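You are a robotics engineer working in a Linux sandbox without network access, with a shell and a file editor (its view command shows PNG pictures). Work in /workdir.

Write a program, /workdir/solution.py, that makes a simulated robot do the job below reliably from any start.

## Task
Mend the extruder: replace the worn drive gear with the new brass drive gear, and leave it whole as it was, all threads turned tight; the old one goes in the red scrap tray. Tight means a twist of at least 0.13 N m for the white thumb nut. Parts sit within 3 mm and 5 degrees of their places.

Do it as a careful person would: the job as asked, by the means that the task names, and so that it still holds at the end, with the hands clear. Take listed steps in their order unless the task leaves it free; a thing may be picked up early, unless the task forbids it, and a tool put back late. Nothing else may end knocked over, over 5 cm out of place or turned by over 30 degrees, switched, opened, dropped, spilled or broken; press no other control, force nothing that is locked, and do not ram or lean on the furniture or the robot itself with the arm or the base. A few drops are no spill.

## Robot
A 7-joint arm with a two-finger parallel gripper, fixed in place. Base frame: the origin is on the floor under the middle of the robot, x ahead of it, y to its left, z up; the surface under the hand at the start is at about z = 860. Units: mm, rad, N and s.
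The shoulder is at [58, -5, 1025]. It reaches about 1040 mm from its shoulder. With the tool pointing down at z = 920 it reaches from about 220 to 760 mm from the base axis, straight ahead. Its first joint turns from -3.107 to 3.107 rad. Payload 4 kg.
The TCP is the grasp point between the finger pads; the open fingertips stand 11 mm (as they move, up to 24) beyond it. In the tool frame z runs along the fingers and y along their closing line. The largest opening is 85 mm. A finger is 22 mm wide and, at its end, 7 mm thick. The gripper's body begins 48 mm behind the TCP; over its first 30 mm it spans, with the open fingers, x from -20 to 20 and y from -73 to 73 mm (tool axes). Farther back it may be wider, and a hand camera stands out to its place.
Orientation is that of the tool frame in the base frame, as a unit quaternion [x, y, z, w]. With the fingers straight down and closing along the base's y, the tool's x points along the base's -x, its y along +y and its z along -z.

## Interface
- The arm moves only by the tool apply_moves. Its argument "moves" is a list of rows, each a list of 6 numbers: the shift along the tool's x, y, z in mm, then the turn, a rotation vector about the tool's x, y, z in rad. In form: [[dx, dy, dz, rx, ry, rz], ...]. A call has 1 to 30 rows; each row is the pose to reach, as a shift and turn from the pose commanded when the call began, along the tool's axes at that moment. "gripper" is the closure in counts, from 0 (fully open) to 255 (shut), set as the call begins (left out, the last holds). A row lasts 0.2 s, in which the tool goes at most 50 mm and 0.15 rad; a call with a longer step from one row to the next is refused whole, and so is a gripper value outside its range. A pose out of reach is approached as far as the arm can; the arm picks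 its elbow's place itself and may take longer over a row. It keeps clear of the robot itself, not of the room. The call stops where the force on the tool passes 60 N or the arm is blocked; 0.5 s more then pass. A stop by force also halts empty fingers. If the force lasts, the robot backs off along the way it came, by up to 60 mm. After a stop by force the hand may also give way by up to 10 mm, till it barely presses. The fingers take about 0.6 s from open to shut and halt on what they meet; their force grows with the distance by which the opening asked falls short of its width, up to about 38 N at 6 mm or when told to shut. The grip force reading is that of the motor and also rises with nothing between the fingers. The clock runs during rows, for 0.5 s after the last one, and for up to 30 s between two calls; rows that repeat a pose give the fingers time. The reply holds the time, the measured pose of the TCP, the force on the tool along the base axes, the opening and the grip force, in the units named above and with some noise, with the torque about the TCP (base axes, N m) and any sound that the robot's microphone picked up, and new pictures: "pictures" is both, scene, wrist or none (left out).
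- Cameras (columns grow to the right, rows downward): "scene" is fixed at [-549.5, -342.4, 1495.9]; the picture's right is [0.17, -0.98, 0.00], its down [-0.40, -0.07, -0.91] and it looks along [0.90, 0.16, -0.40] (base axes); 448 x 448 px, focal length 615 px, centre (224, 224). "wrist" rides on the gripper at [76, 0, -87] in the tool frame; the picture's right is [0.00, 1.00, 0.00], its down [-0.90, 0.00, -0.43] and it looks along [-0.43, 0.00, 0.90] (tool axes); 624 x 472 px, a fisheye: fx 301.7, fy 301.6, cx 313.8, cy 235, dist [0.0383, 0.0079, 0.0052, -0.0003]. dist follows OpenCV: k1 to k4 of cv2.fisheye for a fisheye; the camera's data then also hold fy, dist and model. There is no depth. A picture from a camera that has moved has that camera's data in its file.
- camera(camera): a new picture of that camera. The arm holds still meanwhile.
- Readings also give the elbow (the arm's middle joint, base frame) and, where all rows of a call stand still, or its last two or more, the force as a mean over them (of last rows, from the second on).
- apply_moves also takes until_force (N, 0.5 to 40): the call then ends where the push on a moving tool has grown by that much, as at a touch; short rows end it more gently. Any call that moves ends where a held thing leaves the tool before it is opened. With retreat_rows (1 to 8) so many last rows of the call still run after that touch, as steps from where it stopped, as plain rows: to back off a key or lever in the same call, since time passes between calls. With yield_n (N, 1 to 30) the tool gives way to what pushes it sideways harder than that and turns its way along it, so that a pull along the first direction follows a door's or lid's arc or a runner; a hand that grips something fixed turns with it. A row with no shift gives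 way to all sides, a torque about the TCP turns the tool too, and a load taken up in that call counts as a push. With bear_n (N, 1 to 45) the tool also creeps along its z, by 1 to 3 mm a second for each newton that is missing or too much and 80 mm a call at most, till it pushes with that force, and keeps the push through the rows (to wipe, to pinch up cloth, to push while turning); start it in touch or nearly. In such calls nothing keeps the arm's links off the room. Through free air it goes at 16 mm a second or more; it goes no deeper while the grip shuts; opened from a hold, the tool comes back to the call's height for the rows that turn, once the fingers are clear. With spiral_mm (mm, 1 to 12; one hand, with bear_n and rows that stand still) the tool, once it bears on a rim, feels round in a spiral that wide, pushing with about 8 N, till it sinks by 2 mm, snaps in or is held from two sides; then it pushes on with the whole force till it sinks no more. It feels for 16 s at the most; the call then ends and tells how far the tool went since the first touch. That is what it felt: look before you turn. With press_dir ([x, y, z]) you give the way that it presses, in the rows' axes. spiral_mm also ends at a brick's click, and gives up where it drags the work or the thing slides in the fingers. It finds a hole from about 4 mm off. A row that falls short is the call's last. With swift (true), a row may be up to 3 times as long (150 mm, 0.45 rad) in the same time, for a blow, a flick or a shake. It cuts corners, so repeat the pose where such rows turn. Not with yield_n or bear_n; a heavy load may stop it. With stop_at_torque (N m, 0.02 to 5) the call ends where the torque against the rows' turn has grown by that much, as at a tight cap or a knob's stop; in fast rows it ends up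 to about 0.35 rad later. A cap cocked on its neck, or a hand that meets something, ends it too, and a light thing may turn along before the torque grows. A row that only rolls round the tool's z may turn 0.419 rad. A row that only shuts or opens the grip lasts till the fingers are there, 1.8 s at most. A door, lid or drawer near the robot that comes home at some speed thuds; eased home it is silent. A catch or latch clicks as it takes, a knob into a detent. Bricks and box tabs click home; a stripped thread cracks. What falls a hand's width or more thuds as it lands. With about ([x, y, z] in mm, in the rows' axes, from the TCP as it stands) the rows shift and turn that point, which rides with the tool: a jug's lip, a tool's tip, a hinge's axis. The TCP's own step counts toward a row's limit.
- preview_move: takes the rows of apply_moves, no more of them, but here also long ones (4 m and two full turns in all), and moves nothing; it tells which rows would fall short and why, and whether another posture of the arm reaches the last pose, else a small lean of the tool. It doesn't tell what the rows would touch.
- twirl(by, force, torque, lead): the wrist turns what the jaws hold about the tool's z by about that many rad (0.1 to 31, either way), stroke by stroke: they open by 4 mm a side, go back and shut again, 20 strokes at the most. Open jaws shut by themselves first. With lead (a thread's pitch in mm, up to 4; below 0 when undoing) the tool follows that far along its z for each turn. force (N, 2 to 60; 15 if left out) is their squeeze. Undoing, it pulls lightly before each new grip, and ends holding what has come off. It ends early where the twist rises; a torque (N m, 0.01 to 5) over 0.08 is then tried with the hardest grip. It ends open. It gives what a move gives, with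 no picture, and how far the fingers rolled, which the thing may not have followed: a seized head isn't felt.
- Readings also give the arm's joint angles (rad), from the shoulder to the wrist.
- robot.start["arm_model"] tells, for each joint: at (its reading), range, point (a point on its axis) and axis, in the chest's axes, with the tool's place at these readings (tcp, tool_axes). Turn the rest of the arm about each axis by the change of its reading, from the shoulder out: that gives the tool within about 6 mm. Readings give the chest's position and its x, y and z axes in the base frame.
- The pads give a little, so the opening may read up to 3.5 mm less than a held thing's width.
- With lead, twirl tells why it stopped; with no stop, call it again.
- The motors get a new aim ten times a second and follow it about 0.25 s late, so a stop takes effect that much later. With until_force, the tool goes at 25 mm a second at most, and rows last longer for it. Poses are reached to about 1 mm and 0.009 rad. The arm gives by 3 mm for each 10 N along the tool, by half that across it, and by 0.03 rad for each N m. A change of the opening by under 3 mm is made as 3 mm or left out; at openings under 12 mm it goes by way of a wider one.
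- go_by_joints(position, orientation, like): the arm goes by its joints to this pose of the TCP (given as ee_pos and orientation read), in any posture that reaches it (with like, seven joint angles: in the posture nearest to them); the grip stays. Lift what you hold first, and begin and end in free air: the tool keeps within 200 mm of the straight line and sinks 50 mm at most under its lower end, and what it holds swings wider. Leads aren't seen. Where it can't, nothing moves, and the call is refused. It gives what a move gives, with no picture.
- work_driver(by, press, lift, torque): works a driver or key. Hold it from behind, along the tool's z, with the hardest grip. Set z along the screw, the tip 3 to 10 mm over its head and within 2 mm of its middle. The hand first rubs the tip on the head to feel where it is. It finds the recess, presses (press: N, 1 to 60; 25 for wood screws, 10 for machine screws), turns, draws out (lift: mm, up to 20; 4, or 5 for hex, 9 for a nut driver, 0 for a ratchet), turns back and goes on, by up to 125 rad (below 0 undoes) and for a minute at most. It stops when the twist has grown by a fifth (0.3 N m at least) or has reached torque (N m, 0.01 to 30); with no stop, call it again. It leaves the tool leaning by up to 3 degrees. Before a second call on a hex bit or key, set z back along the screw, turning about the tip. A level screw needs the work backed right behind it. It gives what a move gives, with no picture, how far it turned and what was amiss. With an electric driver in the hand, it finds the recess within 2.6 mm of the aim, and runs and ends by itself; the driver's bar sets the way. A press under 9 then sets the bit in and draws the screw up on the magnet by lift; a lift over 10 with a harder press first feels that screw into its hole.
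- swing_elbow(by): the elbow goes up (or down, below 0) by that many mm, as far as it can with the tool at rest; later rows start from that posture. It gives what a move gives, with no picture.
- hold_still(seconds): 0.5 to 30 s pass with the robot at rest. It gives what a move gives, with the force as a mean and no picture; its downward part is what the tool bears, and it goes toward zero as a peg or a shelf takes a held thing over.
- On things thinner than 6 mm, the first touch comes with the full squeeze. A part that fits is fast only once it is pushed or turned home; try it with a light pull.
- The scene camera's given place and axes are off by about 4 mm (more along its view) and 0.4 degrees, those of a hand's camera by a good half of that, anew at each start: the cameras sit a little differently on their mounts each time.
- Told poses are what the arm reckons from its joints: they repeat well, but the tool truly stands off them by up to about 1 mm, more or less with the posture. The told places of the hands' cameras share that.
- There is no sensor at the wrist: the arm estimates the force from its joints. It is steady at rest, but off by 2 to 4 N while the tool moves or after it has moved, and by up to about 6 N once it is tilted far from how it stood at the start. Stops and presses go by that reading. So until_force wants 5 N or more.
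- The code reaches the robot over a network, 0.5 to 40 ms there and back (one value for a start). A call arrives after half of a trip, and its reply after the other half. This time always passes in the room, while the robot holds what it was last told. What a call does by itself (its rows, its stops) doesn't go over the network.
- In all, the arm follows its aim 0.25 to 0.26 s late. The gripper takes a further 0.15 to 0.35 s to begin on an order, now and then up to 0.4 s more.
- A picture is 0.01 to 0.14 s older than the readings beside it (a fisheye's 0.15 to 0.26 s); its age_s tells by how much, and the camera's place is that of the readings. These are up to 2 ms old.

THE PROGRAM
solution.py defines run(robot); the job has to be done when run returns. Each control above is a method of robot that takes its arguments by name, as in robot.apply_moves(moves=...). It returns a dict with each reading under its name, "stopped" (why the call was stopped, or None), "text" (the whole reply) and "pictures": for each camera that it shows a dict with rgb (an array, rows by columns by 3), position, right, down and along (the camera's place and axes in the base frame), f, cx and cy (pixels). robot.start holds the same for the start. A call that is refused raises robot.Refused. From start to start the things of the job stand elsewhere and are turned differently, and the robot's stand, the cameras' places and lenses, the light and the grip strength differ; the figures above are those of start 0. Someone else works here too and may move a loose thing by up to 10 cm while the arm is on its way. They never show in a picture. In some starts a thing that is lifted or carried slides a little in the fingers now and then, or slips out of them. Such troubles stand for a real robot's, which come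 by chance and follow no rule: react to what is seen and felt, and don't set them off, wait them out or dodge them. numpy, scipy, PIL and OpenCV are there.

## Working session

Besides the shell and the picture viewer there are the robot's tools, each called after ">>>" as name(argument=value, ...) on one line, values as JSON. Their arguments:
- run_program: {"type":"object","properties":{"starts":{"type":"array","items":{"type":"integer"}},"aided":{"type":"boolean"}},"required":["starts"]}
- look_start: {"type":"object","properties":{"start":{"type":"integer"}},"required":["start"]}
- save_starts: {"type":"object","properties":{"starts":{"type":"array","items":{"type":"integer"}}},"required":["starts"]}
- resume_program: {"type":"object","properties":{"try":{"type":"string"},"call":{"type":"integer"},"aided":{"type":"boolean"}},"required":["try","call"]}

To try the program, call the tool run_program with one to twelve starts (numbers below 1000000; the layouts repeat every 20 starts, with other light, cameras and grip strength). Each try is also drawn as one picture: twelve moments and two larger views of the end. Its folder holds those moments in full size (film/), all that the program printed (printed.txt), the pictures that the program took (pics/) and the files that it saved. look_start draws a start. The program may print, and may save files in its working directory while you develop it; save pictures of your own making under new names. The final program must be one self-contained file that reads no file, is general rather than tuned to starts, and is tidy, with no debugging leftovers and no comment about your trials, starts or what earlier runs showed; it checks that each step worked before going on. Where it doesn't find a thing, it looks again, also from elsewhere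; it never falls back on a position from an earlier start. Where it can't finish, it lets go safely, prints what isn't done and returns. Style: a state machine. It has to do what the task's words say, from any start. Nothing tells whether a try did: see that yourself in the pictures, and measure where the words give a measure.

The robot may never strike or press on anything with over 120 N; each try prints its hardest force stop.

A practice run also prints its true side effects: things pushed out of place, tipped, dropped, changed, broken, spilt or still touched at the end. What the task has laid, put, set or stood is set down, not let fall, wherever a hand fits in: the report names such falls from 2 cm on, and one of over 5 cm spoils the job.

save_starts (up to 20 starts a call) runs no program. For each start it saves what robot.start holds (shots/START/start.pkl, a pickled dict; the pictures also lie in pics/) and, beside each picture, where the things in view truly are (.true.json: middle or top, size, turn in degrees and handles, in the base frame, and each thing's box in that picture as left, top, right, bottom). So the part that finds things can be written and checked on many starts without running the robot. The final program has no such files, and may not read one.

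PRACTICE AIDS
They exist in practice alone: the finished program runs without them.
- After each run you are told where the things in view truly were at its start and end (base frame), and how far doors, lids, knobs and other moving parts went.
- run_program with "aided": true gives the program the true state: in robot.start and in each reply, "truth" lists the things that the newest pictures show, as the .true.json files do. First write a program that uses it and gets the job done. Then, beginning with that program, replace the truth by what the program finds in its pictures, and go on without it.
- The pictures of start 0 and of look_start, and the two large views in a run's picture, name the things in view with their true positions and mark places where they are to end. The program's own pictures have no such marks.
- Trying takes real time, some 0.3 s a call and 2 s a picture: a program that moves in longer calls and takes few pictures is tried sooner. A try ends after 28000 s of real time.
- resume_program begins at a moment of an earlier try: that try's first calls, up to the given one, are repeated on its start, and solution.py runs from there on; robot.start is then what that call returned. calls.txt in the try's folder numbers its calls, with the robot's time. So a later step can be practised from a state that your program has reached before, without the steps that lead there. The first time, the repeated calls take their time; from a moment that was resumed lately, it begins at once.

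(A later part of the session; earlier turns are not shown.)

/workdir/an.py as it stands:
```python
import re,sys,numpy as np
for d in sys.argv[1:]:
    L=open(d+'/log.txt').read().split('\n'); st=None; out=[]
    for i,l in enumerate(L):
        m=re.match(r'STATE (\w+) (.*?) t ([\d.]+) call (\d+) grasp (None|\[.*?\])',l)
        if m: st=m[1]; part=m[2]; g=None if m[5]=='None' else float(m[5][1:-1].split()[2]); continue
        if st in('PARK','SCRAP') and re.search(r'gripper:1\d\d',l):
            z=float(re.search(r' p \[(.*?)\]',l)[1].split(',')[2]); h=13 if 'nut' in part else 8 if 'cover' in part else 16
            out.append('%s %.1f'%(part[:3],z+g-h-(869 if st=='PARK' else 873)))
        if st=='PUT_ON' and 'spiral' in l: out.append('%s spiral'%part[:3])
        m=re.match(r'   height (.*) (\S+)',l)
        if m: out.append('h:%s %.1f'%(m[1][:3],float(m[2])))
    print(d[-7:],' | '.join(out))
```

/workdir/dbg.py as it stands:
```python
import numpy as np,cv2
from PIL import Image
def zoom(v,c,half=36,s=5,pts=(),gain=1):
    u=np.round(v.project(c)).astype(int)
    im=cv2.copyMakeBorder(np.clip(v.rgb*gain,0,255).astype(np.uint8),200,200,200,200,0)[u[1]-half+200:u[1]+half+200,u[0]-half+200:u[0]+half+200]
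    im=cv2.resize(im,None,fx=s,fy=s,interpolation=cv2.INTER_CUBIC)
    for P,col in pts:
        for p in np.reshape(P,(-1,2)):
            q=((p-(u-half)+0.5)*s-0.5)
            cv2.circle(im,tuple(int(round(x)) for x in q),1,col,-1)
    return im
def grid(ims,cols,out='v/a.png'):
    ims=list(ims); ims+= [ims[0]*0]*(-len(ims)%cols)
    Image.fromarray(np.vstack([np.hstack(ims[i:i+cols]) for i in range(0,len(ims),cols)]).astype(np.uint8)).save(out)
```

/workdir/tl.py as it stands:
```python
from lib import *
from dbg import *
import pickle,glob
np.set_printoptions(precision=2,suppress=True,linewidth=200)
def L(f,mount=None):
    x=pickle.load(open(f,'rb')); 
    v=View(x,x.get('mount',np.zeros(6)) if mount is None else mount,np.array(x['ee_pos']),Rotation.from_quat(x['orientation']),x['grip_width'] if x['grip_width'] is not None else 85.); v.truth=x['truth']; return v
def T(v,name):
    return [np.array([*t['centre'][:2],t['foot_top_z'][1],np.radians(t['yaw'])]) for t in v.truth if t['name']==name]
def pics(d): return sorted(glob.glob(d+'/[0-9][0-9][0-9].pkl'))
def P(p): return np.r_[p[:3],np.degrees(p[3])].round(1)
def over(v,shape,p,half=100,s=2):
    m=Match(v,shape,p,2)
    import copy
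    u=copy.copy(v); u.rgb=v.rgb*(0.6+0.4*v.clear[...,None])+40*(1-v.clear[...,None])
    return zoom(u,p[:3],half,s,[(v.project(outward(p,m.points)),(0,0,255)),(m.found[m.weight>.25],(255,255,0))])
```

>>> run_program(starts=[26,32,40,41,42,43,47,49], aided=true)

```text
start 26: the program ran to its end; ended at 473 s after 198 calls; force stops 0; side effects: none; picture: runs/017_start26/film.png
truly, at the start (base frame, mm): extruder body middle [549.0, -147.0, 914.0], turned -137.0 degrees; brass drive gear middle [418.0, -207.0, 877.0], turned -135.0 degrees; idler bearing middle [545.0, -161.0, 931.0], turned -137.0 degrees; extruder cover middle [554.0, -152.0, 945.0], turned -137.0 degrees; white thumb nut middle [580.0, -127.0, 955.0], turned -137.0 degrees; white thumb nut middle [528.0, -177.0, 955.0], turned -137.0 degrees; worn drive gear middle [562.0, -145.0, 931.0], turned -137.0 degrees; red scrap tray top [369.0, -299.0, 873.0], turned -135.0 degrees; extruder kit board middle [521.0, -146.0, 868.0], turned -135.0 degrees; scrap tray middle [369.0, -299.0, 881.0], turned -135.0 degrees; extruder leaflet middle [655.0, -301.0, 980.0], turned -135.0 degrees
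truly, at the end (base frame, mm): extruder body middle [550.0, -147.0, 914.0], turned -136.0 degrees; brass drive gear middle [561.0, -51.0, 879.0], turned 46.0 degrees; idler bearing middle [547.0, -160.0, 931.0], turned -136.0 degrees; extruder cover middle [555.0, -152.0, 945.0], turned -136.0 degrees; white thumb nut middle [640.0, -11.0, 879.0], turned 122.0 degrees; white thumb nut middle [529.0, -177.0, 955.0], turned -136.0 degrees; worn drive gear middle [563.0, -145.0, 931.0], turned -136.0 degrees; red scrap tray top [369.0, -299.0, 873.0], turned -135.0 degrees; extruder kit board middle [521.0, -146.0, 868.0], turned -135.0 degrees; potentiometer middle [820.0, -24.0, 873.0], turned -17.0 degrees; motor test stand flywheel middle [854.0, -133.0, 920.0], turned to -0.0 degrees (shut 0.0, open 360.0); extruder leaflet middle [655.0, -301.0, 980.0], turned -135.0 degrees; motor test stand middle [863.0, -141.0, 897.0], turned -135.0 degrees; test lead middle [896.0, -236.0, 880.0]; test lead middle [918.0, -216.0, 880.0]; scrap tray middle [369.0, -299.0, 881.0], turned -135.0 degrees
truly, parts that move: motor test stand flywheel turns from 0 (shut) to 360 (open) degrees: -0 at the start, -0 to -0 on the way, -0 at the end; cell tester test button slides from 0 (shut) to 2 (open) mm: -0 at the start, -0 to -0 on the way, -0 at the end

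start 32: the program ran to its end; ended at 461 s after 182 calls; force stops 0; side effects: none; picture: runs/017_start32/film.png
truly, at the start (base frame, mm): extruder body middle [456.0, -102.0, 914.0], turned -143.0 degrees; brass drive gear middle [354.0, -193.0, 877.0], turned -136.0 degrees; idler bearing middle [451.0, -116.0, 931.0], turned -143.0 degrees; extruder cover middle [461.0, -108.0, 945.0], turned -143.0 degrees; white thumb nut middle [490.0, -87.0, 955.0], turned -143.0 degrees; white thumb nut middle [432.0, -130.0, 955.0], turned -143.0 degrees; worn drive gear middle [469.0, -102.0, 931.0], turned -143.0 degrees; red scrap tray top [303.0, -283.0, 873.0], turned -136.0 degrees; extruder kit board middle [458.0, -135.0, 868.0], turned -136.0 degrees
truly, at the end (base frame, mm): extruder body middle [456.0, -102.0, 914.0], turned -143.0 degrees; brass drive gear middle [576.0, -91.0, 879.0], turned 163.0 degrees; idler bearing middle [451.0, -116.0, 931.0], turned -143.0 degrees; extruder cover middle [461.0, -108.0, 945.0], turned -143.0 degrees; white thumb nut middle [560.0, -29.0, 875.0], turned 100.0 degrees; white thumb nut middle [432.0, -130.0, 955.0], turned -143.0 degrees; worn drive gear middle [469.0, -102.0, 931.0], turned -143.0 degrees; extruder kit board middle [458.0, -135.0, 868.0], turned -136.0 degrees; potentiometer middle [758.0, 24.0, 873.0], turned -20.0 degrees; extruder leaflet middle [585.0, -301.0, 980.0], turned -135.0 degrees; motor test stand flywheel middle [784.0, -133.0, 920.0], turned to -0.0 degrees (shut 0.0, open 360.0); motor test stand middle [792.0, -141.0, 897.0], turned -135.0 degrees; scrap tray middle [302.0, -283.0, 881.0], turned -136.0 degrees; test lead middle [826.0, -236.0,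 880.0]; test lead middle [847.0, -216.0, 880.0]
truly, parts that move: motor test stand flywheel turns from 0 (shut) to 360 (open) degrees: -0 at the start, -0 to -0 on the way, -0 at the end; cell tester test button slides from 0 (shut) to 2 (open) mm: -0 at the start, -0 to -0 on the way, -0 at the end; bench supply power button slides from 0 (shut) to 2 (open) mm: -0 at the start, -0 to -0 on the way, -0 at the end
PICK_UP, first thumb nut: the fingers met something on the way down

start 40: the program ran to its end; ended at 459 s after 183 calls; force stops 0; side effects: none; picture: runs/017_start40/film.png
truly, at the start (base frame, mm): extruder body middle [607.0, -134.0, 914.0], turned -125.0 degrees; brass drive gear middle [438.0, -268.0, 877.0], turned -135.0 degrees; idler bearing middle [607.0, -148.0, 931.0], turned -125.0 degrees; extruder cover middle [614.0, -138.0, 945.0], turned -125.0 degrees; white thumb nut middle [634.0, -108.0, 955.0], turned -125.0 degrees; white thumb nut middle [593.0, -168.0, 955.0], turned -125.0 degrees; worn drive gear middle [619.0, -130.0, 931.0], turned -125.0 degrees; red scrap tray top [388.0, -360.0, 873.0], turned -135.0 degrees
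truly, at the end (base frame, mm): extruder body middle [608.0, -133.0, 914.0], turned -124.0 degrees; brass drive gear middle [542.0, -256.0, 879.0], turned -136.0 degrees; idler bearing middle [607.0, -148.0, 931.0], turned -124.0 degrees; extruder cover middle [614.0, -138.0, 945.0], turned -124.0 degrees; white thumb nut middle [469.0, -277.0, 875.0], turned 97.0 degrees; white thumb nut middle [594.0, -167.0, 955.0], turned -124.0 degrees; worn drive gear middle [620.0, -129.0, 931.0], turned -125.0 degrees; red scrap tray top [388.0, -360.0, 873.0], turned -135.0 degrees; scrap tray middle [388.0, -360.0, 881.0], turned -135.0 degrees; extruder kit board middle [541.0, -209.0, 868.0], turned -135.0 degrees; extruder leaflet middle [691.0, -337.0, 980.0], turned -135.0 degrees; amplifier board middle [523.0, -509.0, 865.0], turned -135.0 degrees; relay board middle [463.0, -569.0, 865.0], turned -135.0 degrees; terminal block middle [389.0, -622.0, 867.0], turned 25.0 degrees; iron lead middle [635.0, -578.0, 867.0]
truly, parts that move: motor test stand flywheel turns from 0 (shut) to 360 (open) degrees: -0 at the start, -0 to -0 on the way, -0 at the end; cell tester test button slides from 0 (shut) to 2 (open) mm: -0 at the start, -0 to -0 on the way, -0 at the end

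start 41: the program ran to its end; ended at 465 s after 187 calls; force stops 0; side effects: none; picture: runs/017_start41/film.png
truly, at the start (base frame, mm): extruder body middle [461.0, -266.0, 914.0], turned -145.0 degrees; brass drive gear middle [376.0, -315.0, 877.0], turned -135.0 degrees; idler bearing middle [455.0, -280.0, 931.0], turned -145.0 degrees; extruder cover middle [466.0, -273.0, 945.0], turned -145.0 degrees; white thumb nut middle [495.0, -252.0, 955.0], turned -145.0 degrees; white thumb nut middle [436.0, -293.0, 955.0], turned -145.0 degrees; worn drive gear middle [474.0, -267.0, 931.0], turned -145.0 degrees; red scrap tray top [327.0, -408.0, 873.0], turned -135.0 degrees; scrap tray middle [327.0, -408.0, 881.0], turned -135.0 degrees; extruder kit board middle [478.0, -255.0, 868.0], turned -135.0 degrees
truly, at the end (base frame, mm): extruder body middle [462.0, -266.0, 914.0], turned -145.0 degrees; brass drive gear middle [551.0, -158.0, 879.0], turned -135.0 degrees; idler bearing middle [456.0, -279.0, 931.0], turned -145.0 degrees; extruder cover middle [467.0, -273.0, 945.0], turned -145.0 degrees; white thumb nut middle [611.0, -116.0, 875.0], turned 125.0 degrees; white thumb nut middle [437.0, -293.0, 955.0], turned -145.0 degrees; worn drive gear middle [475.0, -267.0, 931.0], turned -145.0 degrees; extruder kit board middle [478.0, -255.0, 868.0], turned -135.0 degrees; motor test stand flywheel middle [819.0, -239.0, 920.0], turned to -0.0 degrees (shut 0.0, open 360.0); potentiometer middle [835.0, -97.0, 873.0], turned -35.0 degrees; extruder leaflet middle [612.0, -399.0, 980.0], turned -135.0 degrees; motor test stand middle [827.0, -247.0, 897.0], turned -135.0 degrees; test lead middle [861.0, -342.0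, 880.0]; test lead middle [883.0, -322.0, 880.0]; scrap tray middle [327.0, -407.0, 881.0], turned -135.0 degrees; cell tester middle [969.0, -77.0, 877.0], turned -135.0 degrees
truly, parts that move: motor test stand flywheel turns from 0 (shut) to 360 (open) degrees: -0 at the start, -0 to -0 on the way, -0 at the end; cell tester test button slides from 0 (shut) to 2 (open) mm: -0 at the start, -0 to -0 on the way, -0 at the end

start 42: the program ran to its end; ended at 480 s after 191 calls; force stops 0; side effects: none; picture: runs/017_start42/film.png
truly, at the start (base frame, mm): extruder body middle [557.0, -236.0, 914.0], turned -146.0 degrees; brass drive gear middle [470.0, -298.0, 877.0], turned -135.0 degrees; idler bearing middle [551.0, -250.0, 931.0], turned -146.0 degrees; extruder cover middle [561.0, -242.0, 945.0], turned -146.0 degrees; white thumb nut middle [591.0, -222.0, 955.0], turned -146.0 degrees; white thumb nut middle [532.0, -263.0, 955.0], turned -146.0 degrees; worn drive gear middle [570.0, -237.0, 931.0], turned -146.0 degrees; red scrap tray top [420.0, -390.0, 873.0], turned -135.0 degrees; scrap tray middle [420.0, -390.0, 881.0], turned -135.0 degrees; extruder kit board middle [573.0, -239.0, 868.0], turned -135.0 degrees; extruder leaflet middle [726.0, -372.0, 980.0], turned -135.0 degrees; amplifier board middle [559.0, -544.0, 865.0], turned -135.0 degrees
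truly, at the end (base frame, mm): extruder body middle [558.0, -236.0, 914.0], turned -145.0 degrees; brass drive gear middle [645.0, -153.0, 879.0], turned -135.0 degrees; idler bearing middle [552.0, -249.0, 931.0], turned -145.0 degrees; extruder cover middle [562.0, -242.0, 945.0], turned -145.0 degrees; white thumb nut middle [696.0, -104.0, 878.0], turned 138.0 degrees; white thumb nut middle [532.0, -263.0, 955.0], turned -145.0 degrees; worn drive gear middle [570.0, -237.0, 931.0], turned -145.0 degrees; red scrap tray top [420.0, -390.0, 873.0], turned -135.0 degrees; extruder kit board middle [573.0, -239.0, 868.0], turned -135.0 degrees; potentiometer middle [901.0, -74.0, 873.0], turned -16.0 degrees; extruder leaflet middle [726.0, -372.0, 980.0], turned -135.0 degrees; motor test stand flywheel middle [925.0, -204.0, 920.0], turned to -0.0 degrees (shut 0.0, open 360.0); motor test stand middle [933.0, -212.0, 897.0], turned -135.0 degrees; test lead middle [967.0, -307.0, 880.0]; test lead middle [989.0, -287.0, 880.0]; scrap tray middle [420.0, -390.0, 881.0], turned -135.0 degrees
truly, parts that move: motor test stand flywheel turns from 0 (shut) to 360 (open) degrees: -0 at the start, -0 to -0 on the way, -0 at the end; cell tester test button slides from 0 (shut) to 2 (open) mm: -0 at the start, -0 to -0 on the way, -0 at the end

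start 43: the program ran to its end; ended at 509 s after 213 calls; force stops 0; side effects: none; picture: runs/017_start43/film.png
truly, at the start (base frame, mm): extruder body middle [506.0, -238.0, 914.0], turned -125.0 degrees; brass drive gear middle [366.0, -324.0, 877.0], turned -136.0 degrees; idler bearing middle [505.0, -253.0, 931.0], turned -125.0 degrees; extruder cover middle [512.0, -243.0, 945.0], turned -125.0 degrees; white thumb nut middle [533.0, -213.0, 955.0], turned -125.0 degrees; white thumb nut middle [492.0, -272.0, 955.0], turned -125.0 degrees; worn drive gear middle [518.0, -235.0, 931.0], turned -125.0 degrees; red scrap tray top [315.0, -414.0, 873.0], turned -136.0 degrees; extruder kit board middle [470.0, -266.0, 868.0], turned -136.0 degrees
truly, at the end (base frame, mm): extruder body middle [507.0, -238.0, 914.0], turned -125.0 degrees; brass drive gear middle [593.0, -122.0, 879.0], turned -137.0 degrees; idler bearing middle [506.0, -253.0, 931.0], turned -125.0 degrees; extruder cover middle [513.0, -242.0, 945.0], turned -125.0 degrees; white thumb nut middle [413.0, -374.0, 875.0], turned 115.0 degrees; white thumb nut middle [492.0, -272.0, 955.0], turned -125.0 degrees; worn drive gear middle [519.0, -234.0, 931.0], turned -125.0 degrees; red scrap tray top [315.0, -414.0, 873.0], turned -136.0 degrees; scrap tray middle [315.0, -414.0, 881.0], turned -136.0 degrees; extruder kit board middle [470.0, -266.0, 868.0], turned -136.0 degrees; extruder leaflet middle [620.0, -408.0, 980.0], turned -135.0 degrees; amplifier board middle [453.0, -580.0, 865.0], turned -135.0 degrees; relay board middle [393.0, -640.0, 865.0], turned -135.0 degrees; iron lead middle [564.0, -649.0, 867.0]; terminal block middle [318.0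, -693.0, 867.0], turned 25.0 degrees; solder reel middle [414.0, -767.0, 874.0], turned -45.0 degrees
truly, parts that move: motor test stand flywheel turns from 0 (shut) to 360 (open) degrees: -0 at the start, -0 to -0 on the way, -0 at the end; cell tester test button slides from 0 (shut) to 2 (open) mm: -0 at the start, -0 to -0 on the way, -0 at the end
UNSCREW, first thumb nut: it doesn't leave its thread

start 47: the program ran to its end; ended at 460 s after 195 calls; force stops 0; side effects: none; picture: runs/017_start47/film.png
truly, at the start (base frame, mm): extruder body middle [516.0, -285.0, 914.0], turned -167.0 degrees; brass drive gear middle [341.0, -411.0, 877.0], turned -136.0 degrees; idler bearing middle [506.0, -295.0, 931.0], turned -167.0 degrees; extruder cover middle [518.0, -292.0, 945.0], turned -167.0 degrees; white thumb nut middle [553.0, -284.0, 955.0], turned -167.0 degrees; white thumb nut middle [483.0, -300.0, 955.0], turned -167.0 degrees; worn drive gear middle [528.0, -290.0, 931.0], turned -167.0 degrees; red scrap tray top [289.0, -502.0, 873.0], turned -136.0 degrees
truly, at the end (base frame, mm): extruder body middle [517.0, -285.0, 914.0], turned -167.0 degrees; brass drive gear middle [574.0, -203.0, 879.0], turned -137.0 degrees; idler bearing middle [507.0, -295.0, 931.0], turned -167.0 degrees; extruder cover middle [519.0, -293.0, 945.0], turned -167.0 degrees; white thumb nut middle [411.0, -355.0, 875.0], turned 15.0 degrees; white thumb nut middle [484.0, -301.0, 955.0], turned -167.0 degrees; worn drive gear middle [529.0, -290.0, 931.0], turned -167.0 degrees; red scrap tray top [289.0, -502.0, 873.0], turned -136.0 degrees; extruder kit board middle [445.0, -353.0, 868.0], turned -136.0 degrees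; scrap tray middle [289.0, -502.0, 881.0], turned -136.0 degrees; extruder leaflet middle [620.0, -478.0, 980.0], turned -135.0 degrees; amplifier board middle [453.0, -651.0, 865.0], turned -135.0 degrees; relay board middle [392.0, -711.0, 865.0], turned -135.0 degrees; terminal block middle [318.0, -764.0, 867.0], turned 25.0 degrees
truly, parts that move: motor test stand flywheel turns from 0 (shut) to 360 (open) degrees: -0 at the start, -0 to -0 on the way, -0 at the end; cell tester test button slides from 0 (shut) to 2 (open) mm: -0 at the start, -0 to -0 on the way, -0 at the end

start 49: the program ran to its end; ended at 471 s after 187 calls; force stops 0; side effects: none; picture: runs/017_start49/film.png
truly, at the start (base frame, mm): extruder body middle [460.0, -144.0, 914.0], turned -146.0 degrees; brass drive gear middle [286.0, -275.0, 877.0], turned -134.0 degrees; idler bearing middle [454.0, -157.0, 931.0], turned -146.0 degrees; extruder cover middle [465.0, -150.0, 945.0], turned -146.0 degrees; white thumb nut middle [494.0, -130.0, 955.0], turned -146.0 degrees; white thumb nut middle [435.0, -171.0, 955.0], turned -146.0 degrees; worn drive gear middle [473.0, -145.0, 931.0], turned -146.0 degrees; red scrap tray top [237.0, -368.0, 873.0], turned -134.0 degrees; scrap tray middle [237.0, -368.0, 881.0], turned -134.0 degrees; extruder kit board middle [388.0, -214.0, 868.0], turned -134.0 degrees; amplifier board middle [347.0, -544.0, 865.0], turned -135.0 degrees; extruder leaflet middle [514.0, -372.0, 980.0], turned -135.0 degrees; relay board middle [287.0, -604.0, 865.0], turned -135.0 degrees; terminal block middle [212.0, -658.0, 867.0], turned 25.0 degrees
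truly, at the end (base frame, mm): extruder body middle [461.0, -144.0, 914.0], turned -146.0 degrees; brass drive gear middle [517.0, -46.0, 879.0], turned -134.0 degrees; idler bearing middle [455.0, -157.0, 931.0], turned -146.0 degrees; extruder cover middle [465.0, -150.0, 945.0], turned -146.0 degrees; white thumb nut middle [417.0, -206.0, 875.0], turned -167.0 degrees; white thumb nut middle [435.0, -171.0, 955.0], turned -146.0 degrees; worn drive gear middle [473.0, -145.0, 931.0], turned -146.0 degrees; red scrap tray top [237.0, -368.0, 873.0], turned -134.0 degrees; extruder kit board middle [388.0, -214.0, 868.0], turned -134.0 degrees; extruder leaflet middle [514.0, -372.0, 980.0], turned -135.0 degrees; scrap tray middle [237.0, -368.0, 881.0], turned -134.0 degrees; motor test stand flywheel middle [713.0, -203.0, 920.0], turned to -0.0 degrees (shut 0.0, open 360.0); motor test stand middle [721.0, -212.0, 897.0], turned -135.0 degrees; relay board middle [287.0, -604.0, 865.0], turned -135.0 degrees
truly, parts that move: motor test stand flywheel turns from 0 (shut) to 360 (open) degrees: -0 at the start, -0 to -0 on the way, -0 at the end; cell tester test button slides from 0 (shut) to 2 (open) mm: -0 at the start, -0 to -0 on the way, -0 at the end; cell tester spring contact slides from 0 (shut) to 4 (open) mm: -0 at the start, -0 to -0 on the way, -0 at the end
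```

```bash
cd /workdir; python3 an.py runs/017_start*; for s in 26 32 40 41 42 43 47 49; do echo == $s; grep -E "TOPPLED|SLIP|TROUBLE|PRINT|   T (white|brass)" runs/017_start$s/log.txt | grep -v "955.0\]" | cut -c1-100 | tail -4; done; grep twirl runs/017_start43/log.txt | cut -c1-250; grep -B12 "PRINT PICK_UP" runs/017_start32/log.txt | cut -c1-170
```

```text
start26 h:fir -0.3 | fir 1.8 | bra 0.1 | fir -0.3 | bra 2.6 | fir -0.5
start32 h:fir -0.4 | fir 1.5 | bra 0.0 | fir -0.9 | bra -0.3
start40 h:fir -0.2 | fir 1.4 | bra -0.3 | fir -0.5 | bra 0.2 | fir 0.1
start41 h:fir -0.2 | fir 1.8 | bra -0.3 | fir -1.0 | bra -0.2 | fir -0.5
start42 h:fir -0.4 | fir 1.1 | bra 0.0 | fir -0.5 | bra 0.0 | fir 0.0
start43 h:fir -0.5 | h:fir 5.5 | fir 0.6 | bra -0.2 | fir -0.1 | bra 0.1 | fir -0.7
start47 h:fir 0.2 | fir 3.8 | bra 0.0 | fir -1.8 | bra -0.3 | fir -0.7
start49 h:fir 0.1 | fir 1.4 | bra -0.1 | fir -1.0 | bra 0.0 | fir -0.6
== 26
   T white thumb nut [617.0, -89.0, 875.0] -138.0 0 [869.0, 882.0]
TOPPLED first thumb nut 65.0 0
   T brass drive gear [561.0, -51.0, 879.0] 46.0 90 [869.0, 890.0]
   T white thumb nut [640.0, -11.0, 879.0] 122.0 33 [865.0, 892.0]
== 32
   T white thumb nut [575.0, 11.0, 875.0] -177.0 0 [869.0, 882.0]
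TOPPLED first thumb nut 65.0 0
   T brass drive gear [576.0, -91.0, 879.0] 163.0 90 [868.0, 890.0]
   T white thumb nut [560.0, -29.0, 875.0] 100.0 0 [869.0, 882.0]
== 40
   T white thumb nut [589.0, -232.0, 875.0] -137.0 0 [869.0, 882.0]
TOPPLED first thumb nut 65.0 0
   T brass drive gear [542.0, -256.0, 879.0] -136.0 90 [869.0, 890.0]
   T white thumb nut [469.0, -277.0, 875.0] 97.0 0 [869.0, 882.0]
== 41
   T white thumb nut [526.0, -206.0, 875.0] -137.0 0 [869.0, 882.0]
TOPPLED first thumb nut 65.0 0
   T brass drive gear [551.0, -158.0, 879.0] -135.0 90 [868.0, 890.0]
   T white thumb nut [611.0, -116.0, 875.0] 125.0 0 [869.0, 882.0]
== 42
   T white thumb nut [638.0, -198.0, 875.0] -135.0 0 [869.0, 882.0]
TOPPLED first thumb nut 65.0 0
   T brass drive gear [645.0, -153.0, 879.0] -135.0 90 [865.0, 893.0]
   T white thumb nut [696.0, -104.0, 878.0] 138.0 23 [866.0, 890.0]
== 43
   T white thumb nut [566.0, -170.0, 875.0] -124.0 0 [869.0, 882.0]
TOPPLED first thumb nut 65.0 0
   T brass drive gear [593.0, -122.0, 879.0] -137.0 90 [869.0, 889.0]
   T white thumb nut [413.0, -374.0, 875.0] 115.0 0 [869.0, 882.0]
== 47
   T white thumb nut [453.0, -369.0, 875.0] -140.0 0 [869.0, 882.0]
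TOPPLED first thumb nut 65.0 45
   T brass drive gear [574.0, -203.0, 879.0] -137.0 90 [865.0, 893.0]
   T white thumb nut [411.0, -355.0, 875.0] 15.0 180 [869.0, 882.0]
== 49
   T white thumb nut [373.0, -182.0, 875.0] -136.0 0 [869.0, 882.0]
TOPPLED first thumb nut 65.0 20
   T brass drive gear [517.0, -46.0, 879.0] -134.0 90 [869.0, 889.0]
   T white thumb nut [417.0, -206.0, 875.0] -167.0 0 [869.0, 882.0]
#45 twirl {by:-31,force:20,lead:-1.0} | t 135.0 p [534.1, -211.5, 981.6] ypr [-5.3 -0.4 -0.4] F [-0.01, -0.59, -0.9] Tz -0.03 w 34.7 0.1 q37 -0.89 3.06 fingers rolled: -14.661 ; strokes: 6
#46 twirl {by:-31,force:20,lead:-1.0} | t 202.8 p [533.2, -211.5, 985.9] ypr [-5.   0.   0.5] F [-0.07, 0.88, -0.52] Tz -0.03 w 34.7 0.0 q37 -0.929 3.058 fingers rolled: -12.566 ; strokes: 5
#47 twirl {by:-31,force:20,lead:-1.0} | t 261.6 p [533.2, -211.2, 991.1] ypr [-169.6    0.1   -1. ] F [-0.58, 0.76, 3.4] Tz 0.17 w 0.0 26.8 q37 -0.194 0.539 fingers rolled: -7.4 ; strokes: 4 ; stopped: the grip shut on nothing
#48 twirl {by:-31,force:20,lead:-1.0} | t 263.6 p [533.2, -211.3, 991.1] ypr [-169.6    0.1   -1. ] F [-0.81, 0.91, 2.24] Tz 0.16 w 0.0 26.6 q37 -0.194 0.539 fingers rolled: 0.0 ; strokes: 0 ; stopped: the jaws are shut, and hold nothing
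#49 twirl {by:-31,force:20,lead:-1.0} | t 265.6 p [533.2, -211.3, 991.1] ypr [-169.6    0.1   -1. ] F [-0.78, 0.91, 2.22] Tz 0.18 w 0.0 26.5 q37 -0.194 0.539 fingers rolled: 0.0 ; strokes: 0 ; stopped: the jaws are shut, and hold nothing
#65 twirl {by:-31,force:40,lead:-1.0} | t 307.1 p [533.7, -211.5, 989.1] ypr [-4.7  0.1  0.3] F [-0.4, 0.9, -0.3] Tz 0.1 w 22.3 33.1 q37 -0.934 3.063 fingers rolled: -5.236 ; strokes: 3 ; stopped: it has come off its thread and is still held
#116 mv {gripper:146,n:2,end:[-59.87,0.22,-0.14,0.0,-0.01,-0.01]} | t 360.4 p [488.4, -96.1, 1002.2] ypr [-136.     0.1   -0.2] F [0.6, -0.2, 0.1] Tz -0.12 w 36.9 0.1 q37
#117 hold  | t 361.5 p [488.6, -96.1, 1002.0] ypr [-135.8   -0.1   -0.3] F [0.93, -0.42, -0.52] Tz -0.13 w 36.9 0.1 q37 -0.747 0.7 
#118 picture
   bfit best [575.1  12.5 882.    0. ] -> [575.1  11.3 882.    0. ] 0.86
#119 mv {gripper:146,n:4,end:[136.92,-16.79,-0.21,-0.01,0.0,0.0]} | t 363.7 p [575.5, 9.9, 1001.9] ypr [-136.1   -0.1    0.3] F [0.5, -0.4, 0.0] Tz -0.02 w 36.9 0.0 q37 -
#120 mv {n:3,end:[0.93,-1.77,87.89,0.01,0.0,0.0]} | t 365.6 p [575.0, 12.8, 914.5] ypr [-136.1   -0.    -0.3] F [0.7, -0.6, 0.2] Tz -0.1 w 36.9 0.2 q37 -0.682 0.384 
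#121 hold  | t 366.6 p [575.1, 12.7, 914.4] ypr [-136.1    0.    -0.4] F [0.76, -0.64, 0.19] Tz -0.1 w 36.9 0.1 q37 -0.682 0.384 
#122 picture
   bfit best [ 575.1   11.3  882.  -180. ] -> [ 575.4   11.3  882.  -180. ] 0.98
   bfit best [572.1   8.3 882.    0. ] -> [575.4  11.3 882.    0. ] 0.97
#123 mv {n:1,end:[-0.78,1.2,4.39,-0.01,-0.0,0.0]} | t 367.4 p [575.5, 11.0, 909.6] ypr [-136.1    0.3   -0. ] F [0.5, -0.1, 0.1] Tz 0.02 w 36.9 0.1 q37 -0.679 0.38 
#124 mv {until_force:6.0,n:8,end:[-0.06,0.0,13.1,0.0,0.0,0.0]} | t 369.9 p [575.2, 10.7, 899.5] ypr [-136.1    0.2    0.2] F [0.3, -0.1, 0.6] Tz 0.02 w 36.9 0.0 q37 -0.66
PRINT PICK_UP, first thumb nut: the fingers met something on the way down
```

```bash
cd /workdir && python3 - <<'E'
from tl import *
ims=[]
for s in (26,32,40,41,42,43,47,49):
    f=pics('runs/017_start%d'%s)
    for x in f[-3:]:
        v=L(x); t=[t for t in v.truth if t['name']=='white thumb nut' and t['centre'][2]<900]
        ims.append(zoom(v,np.array(t[0]['centre']),32,4) if t else np.zeros((256,256,3),np.uint8))
grid(ims,6)
E
```

```text
(no output)
```

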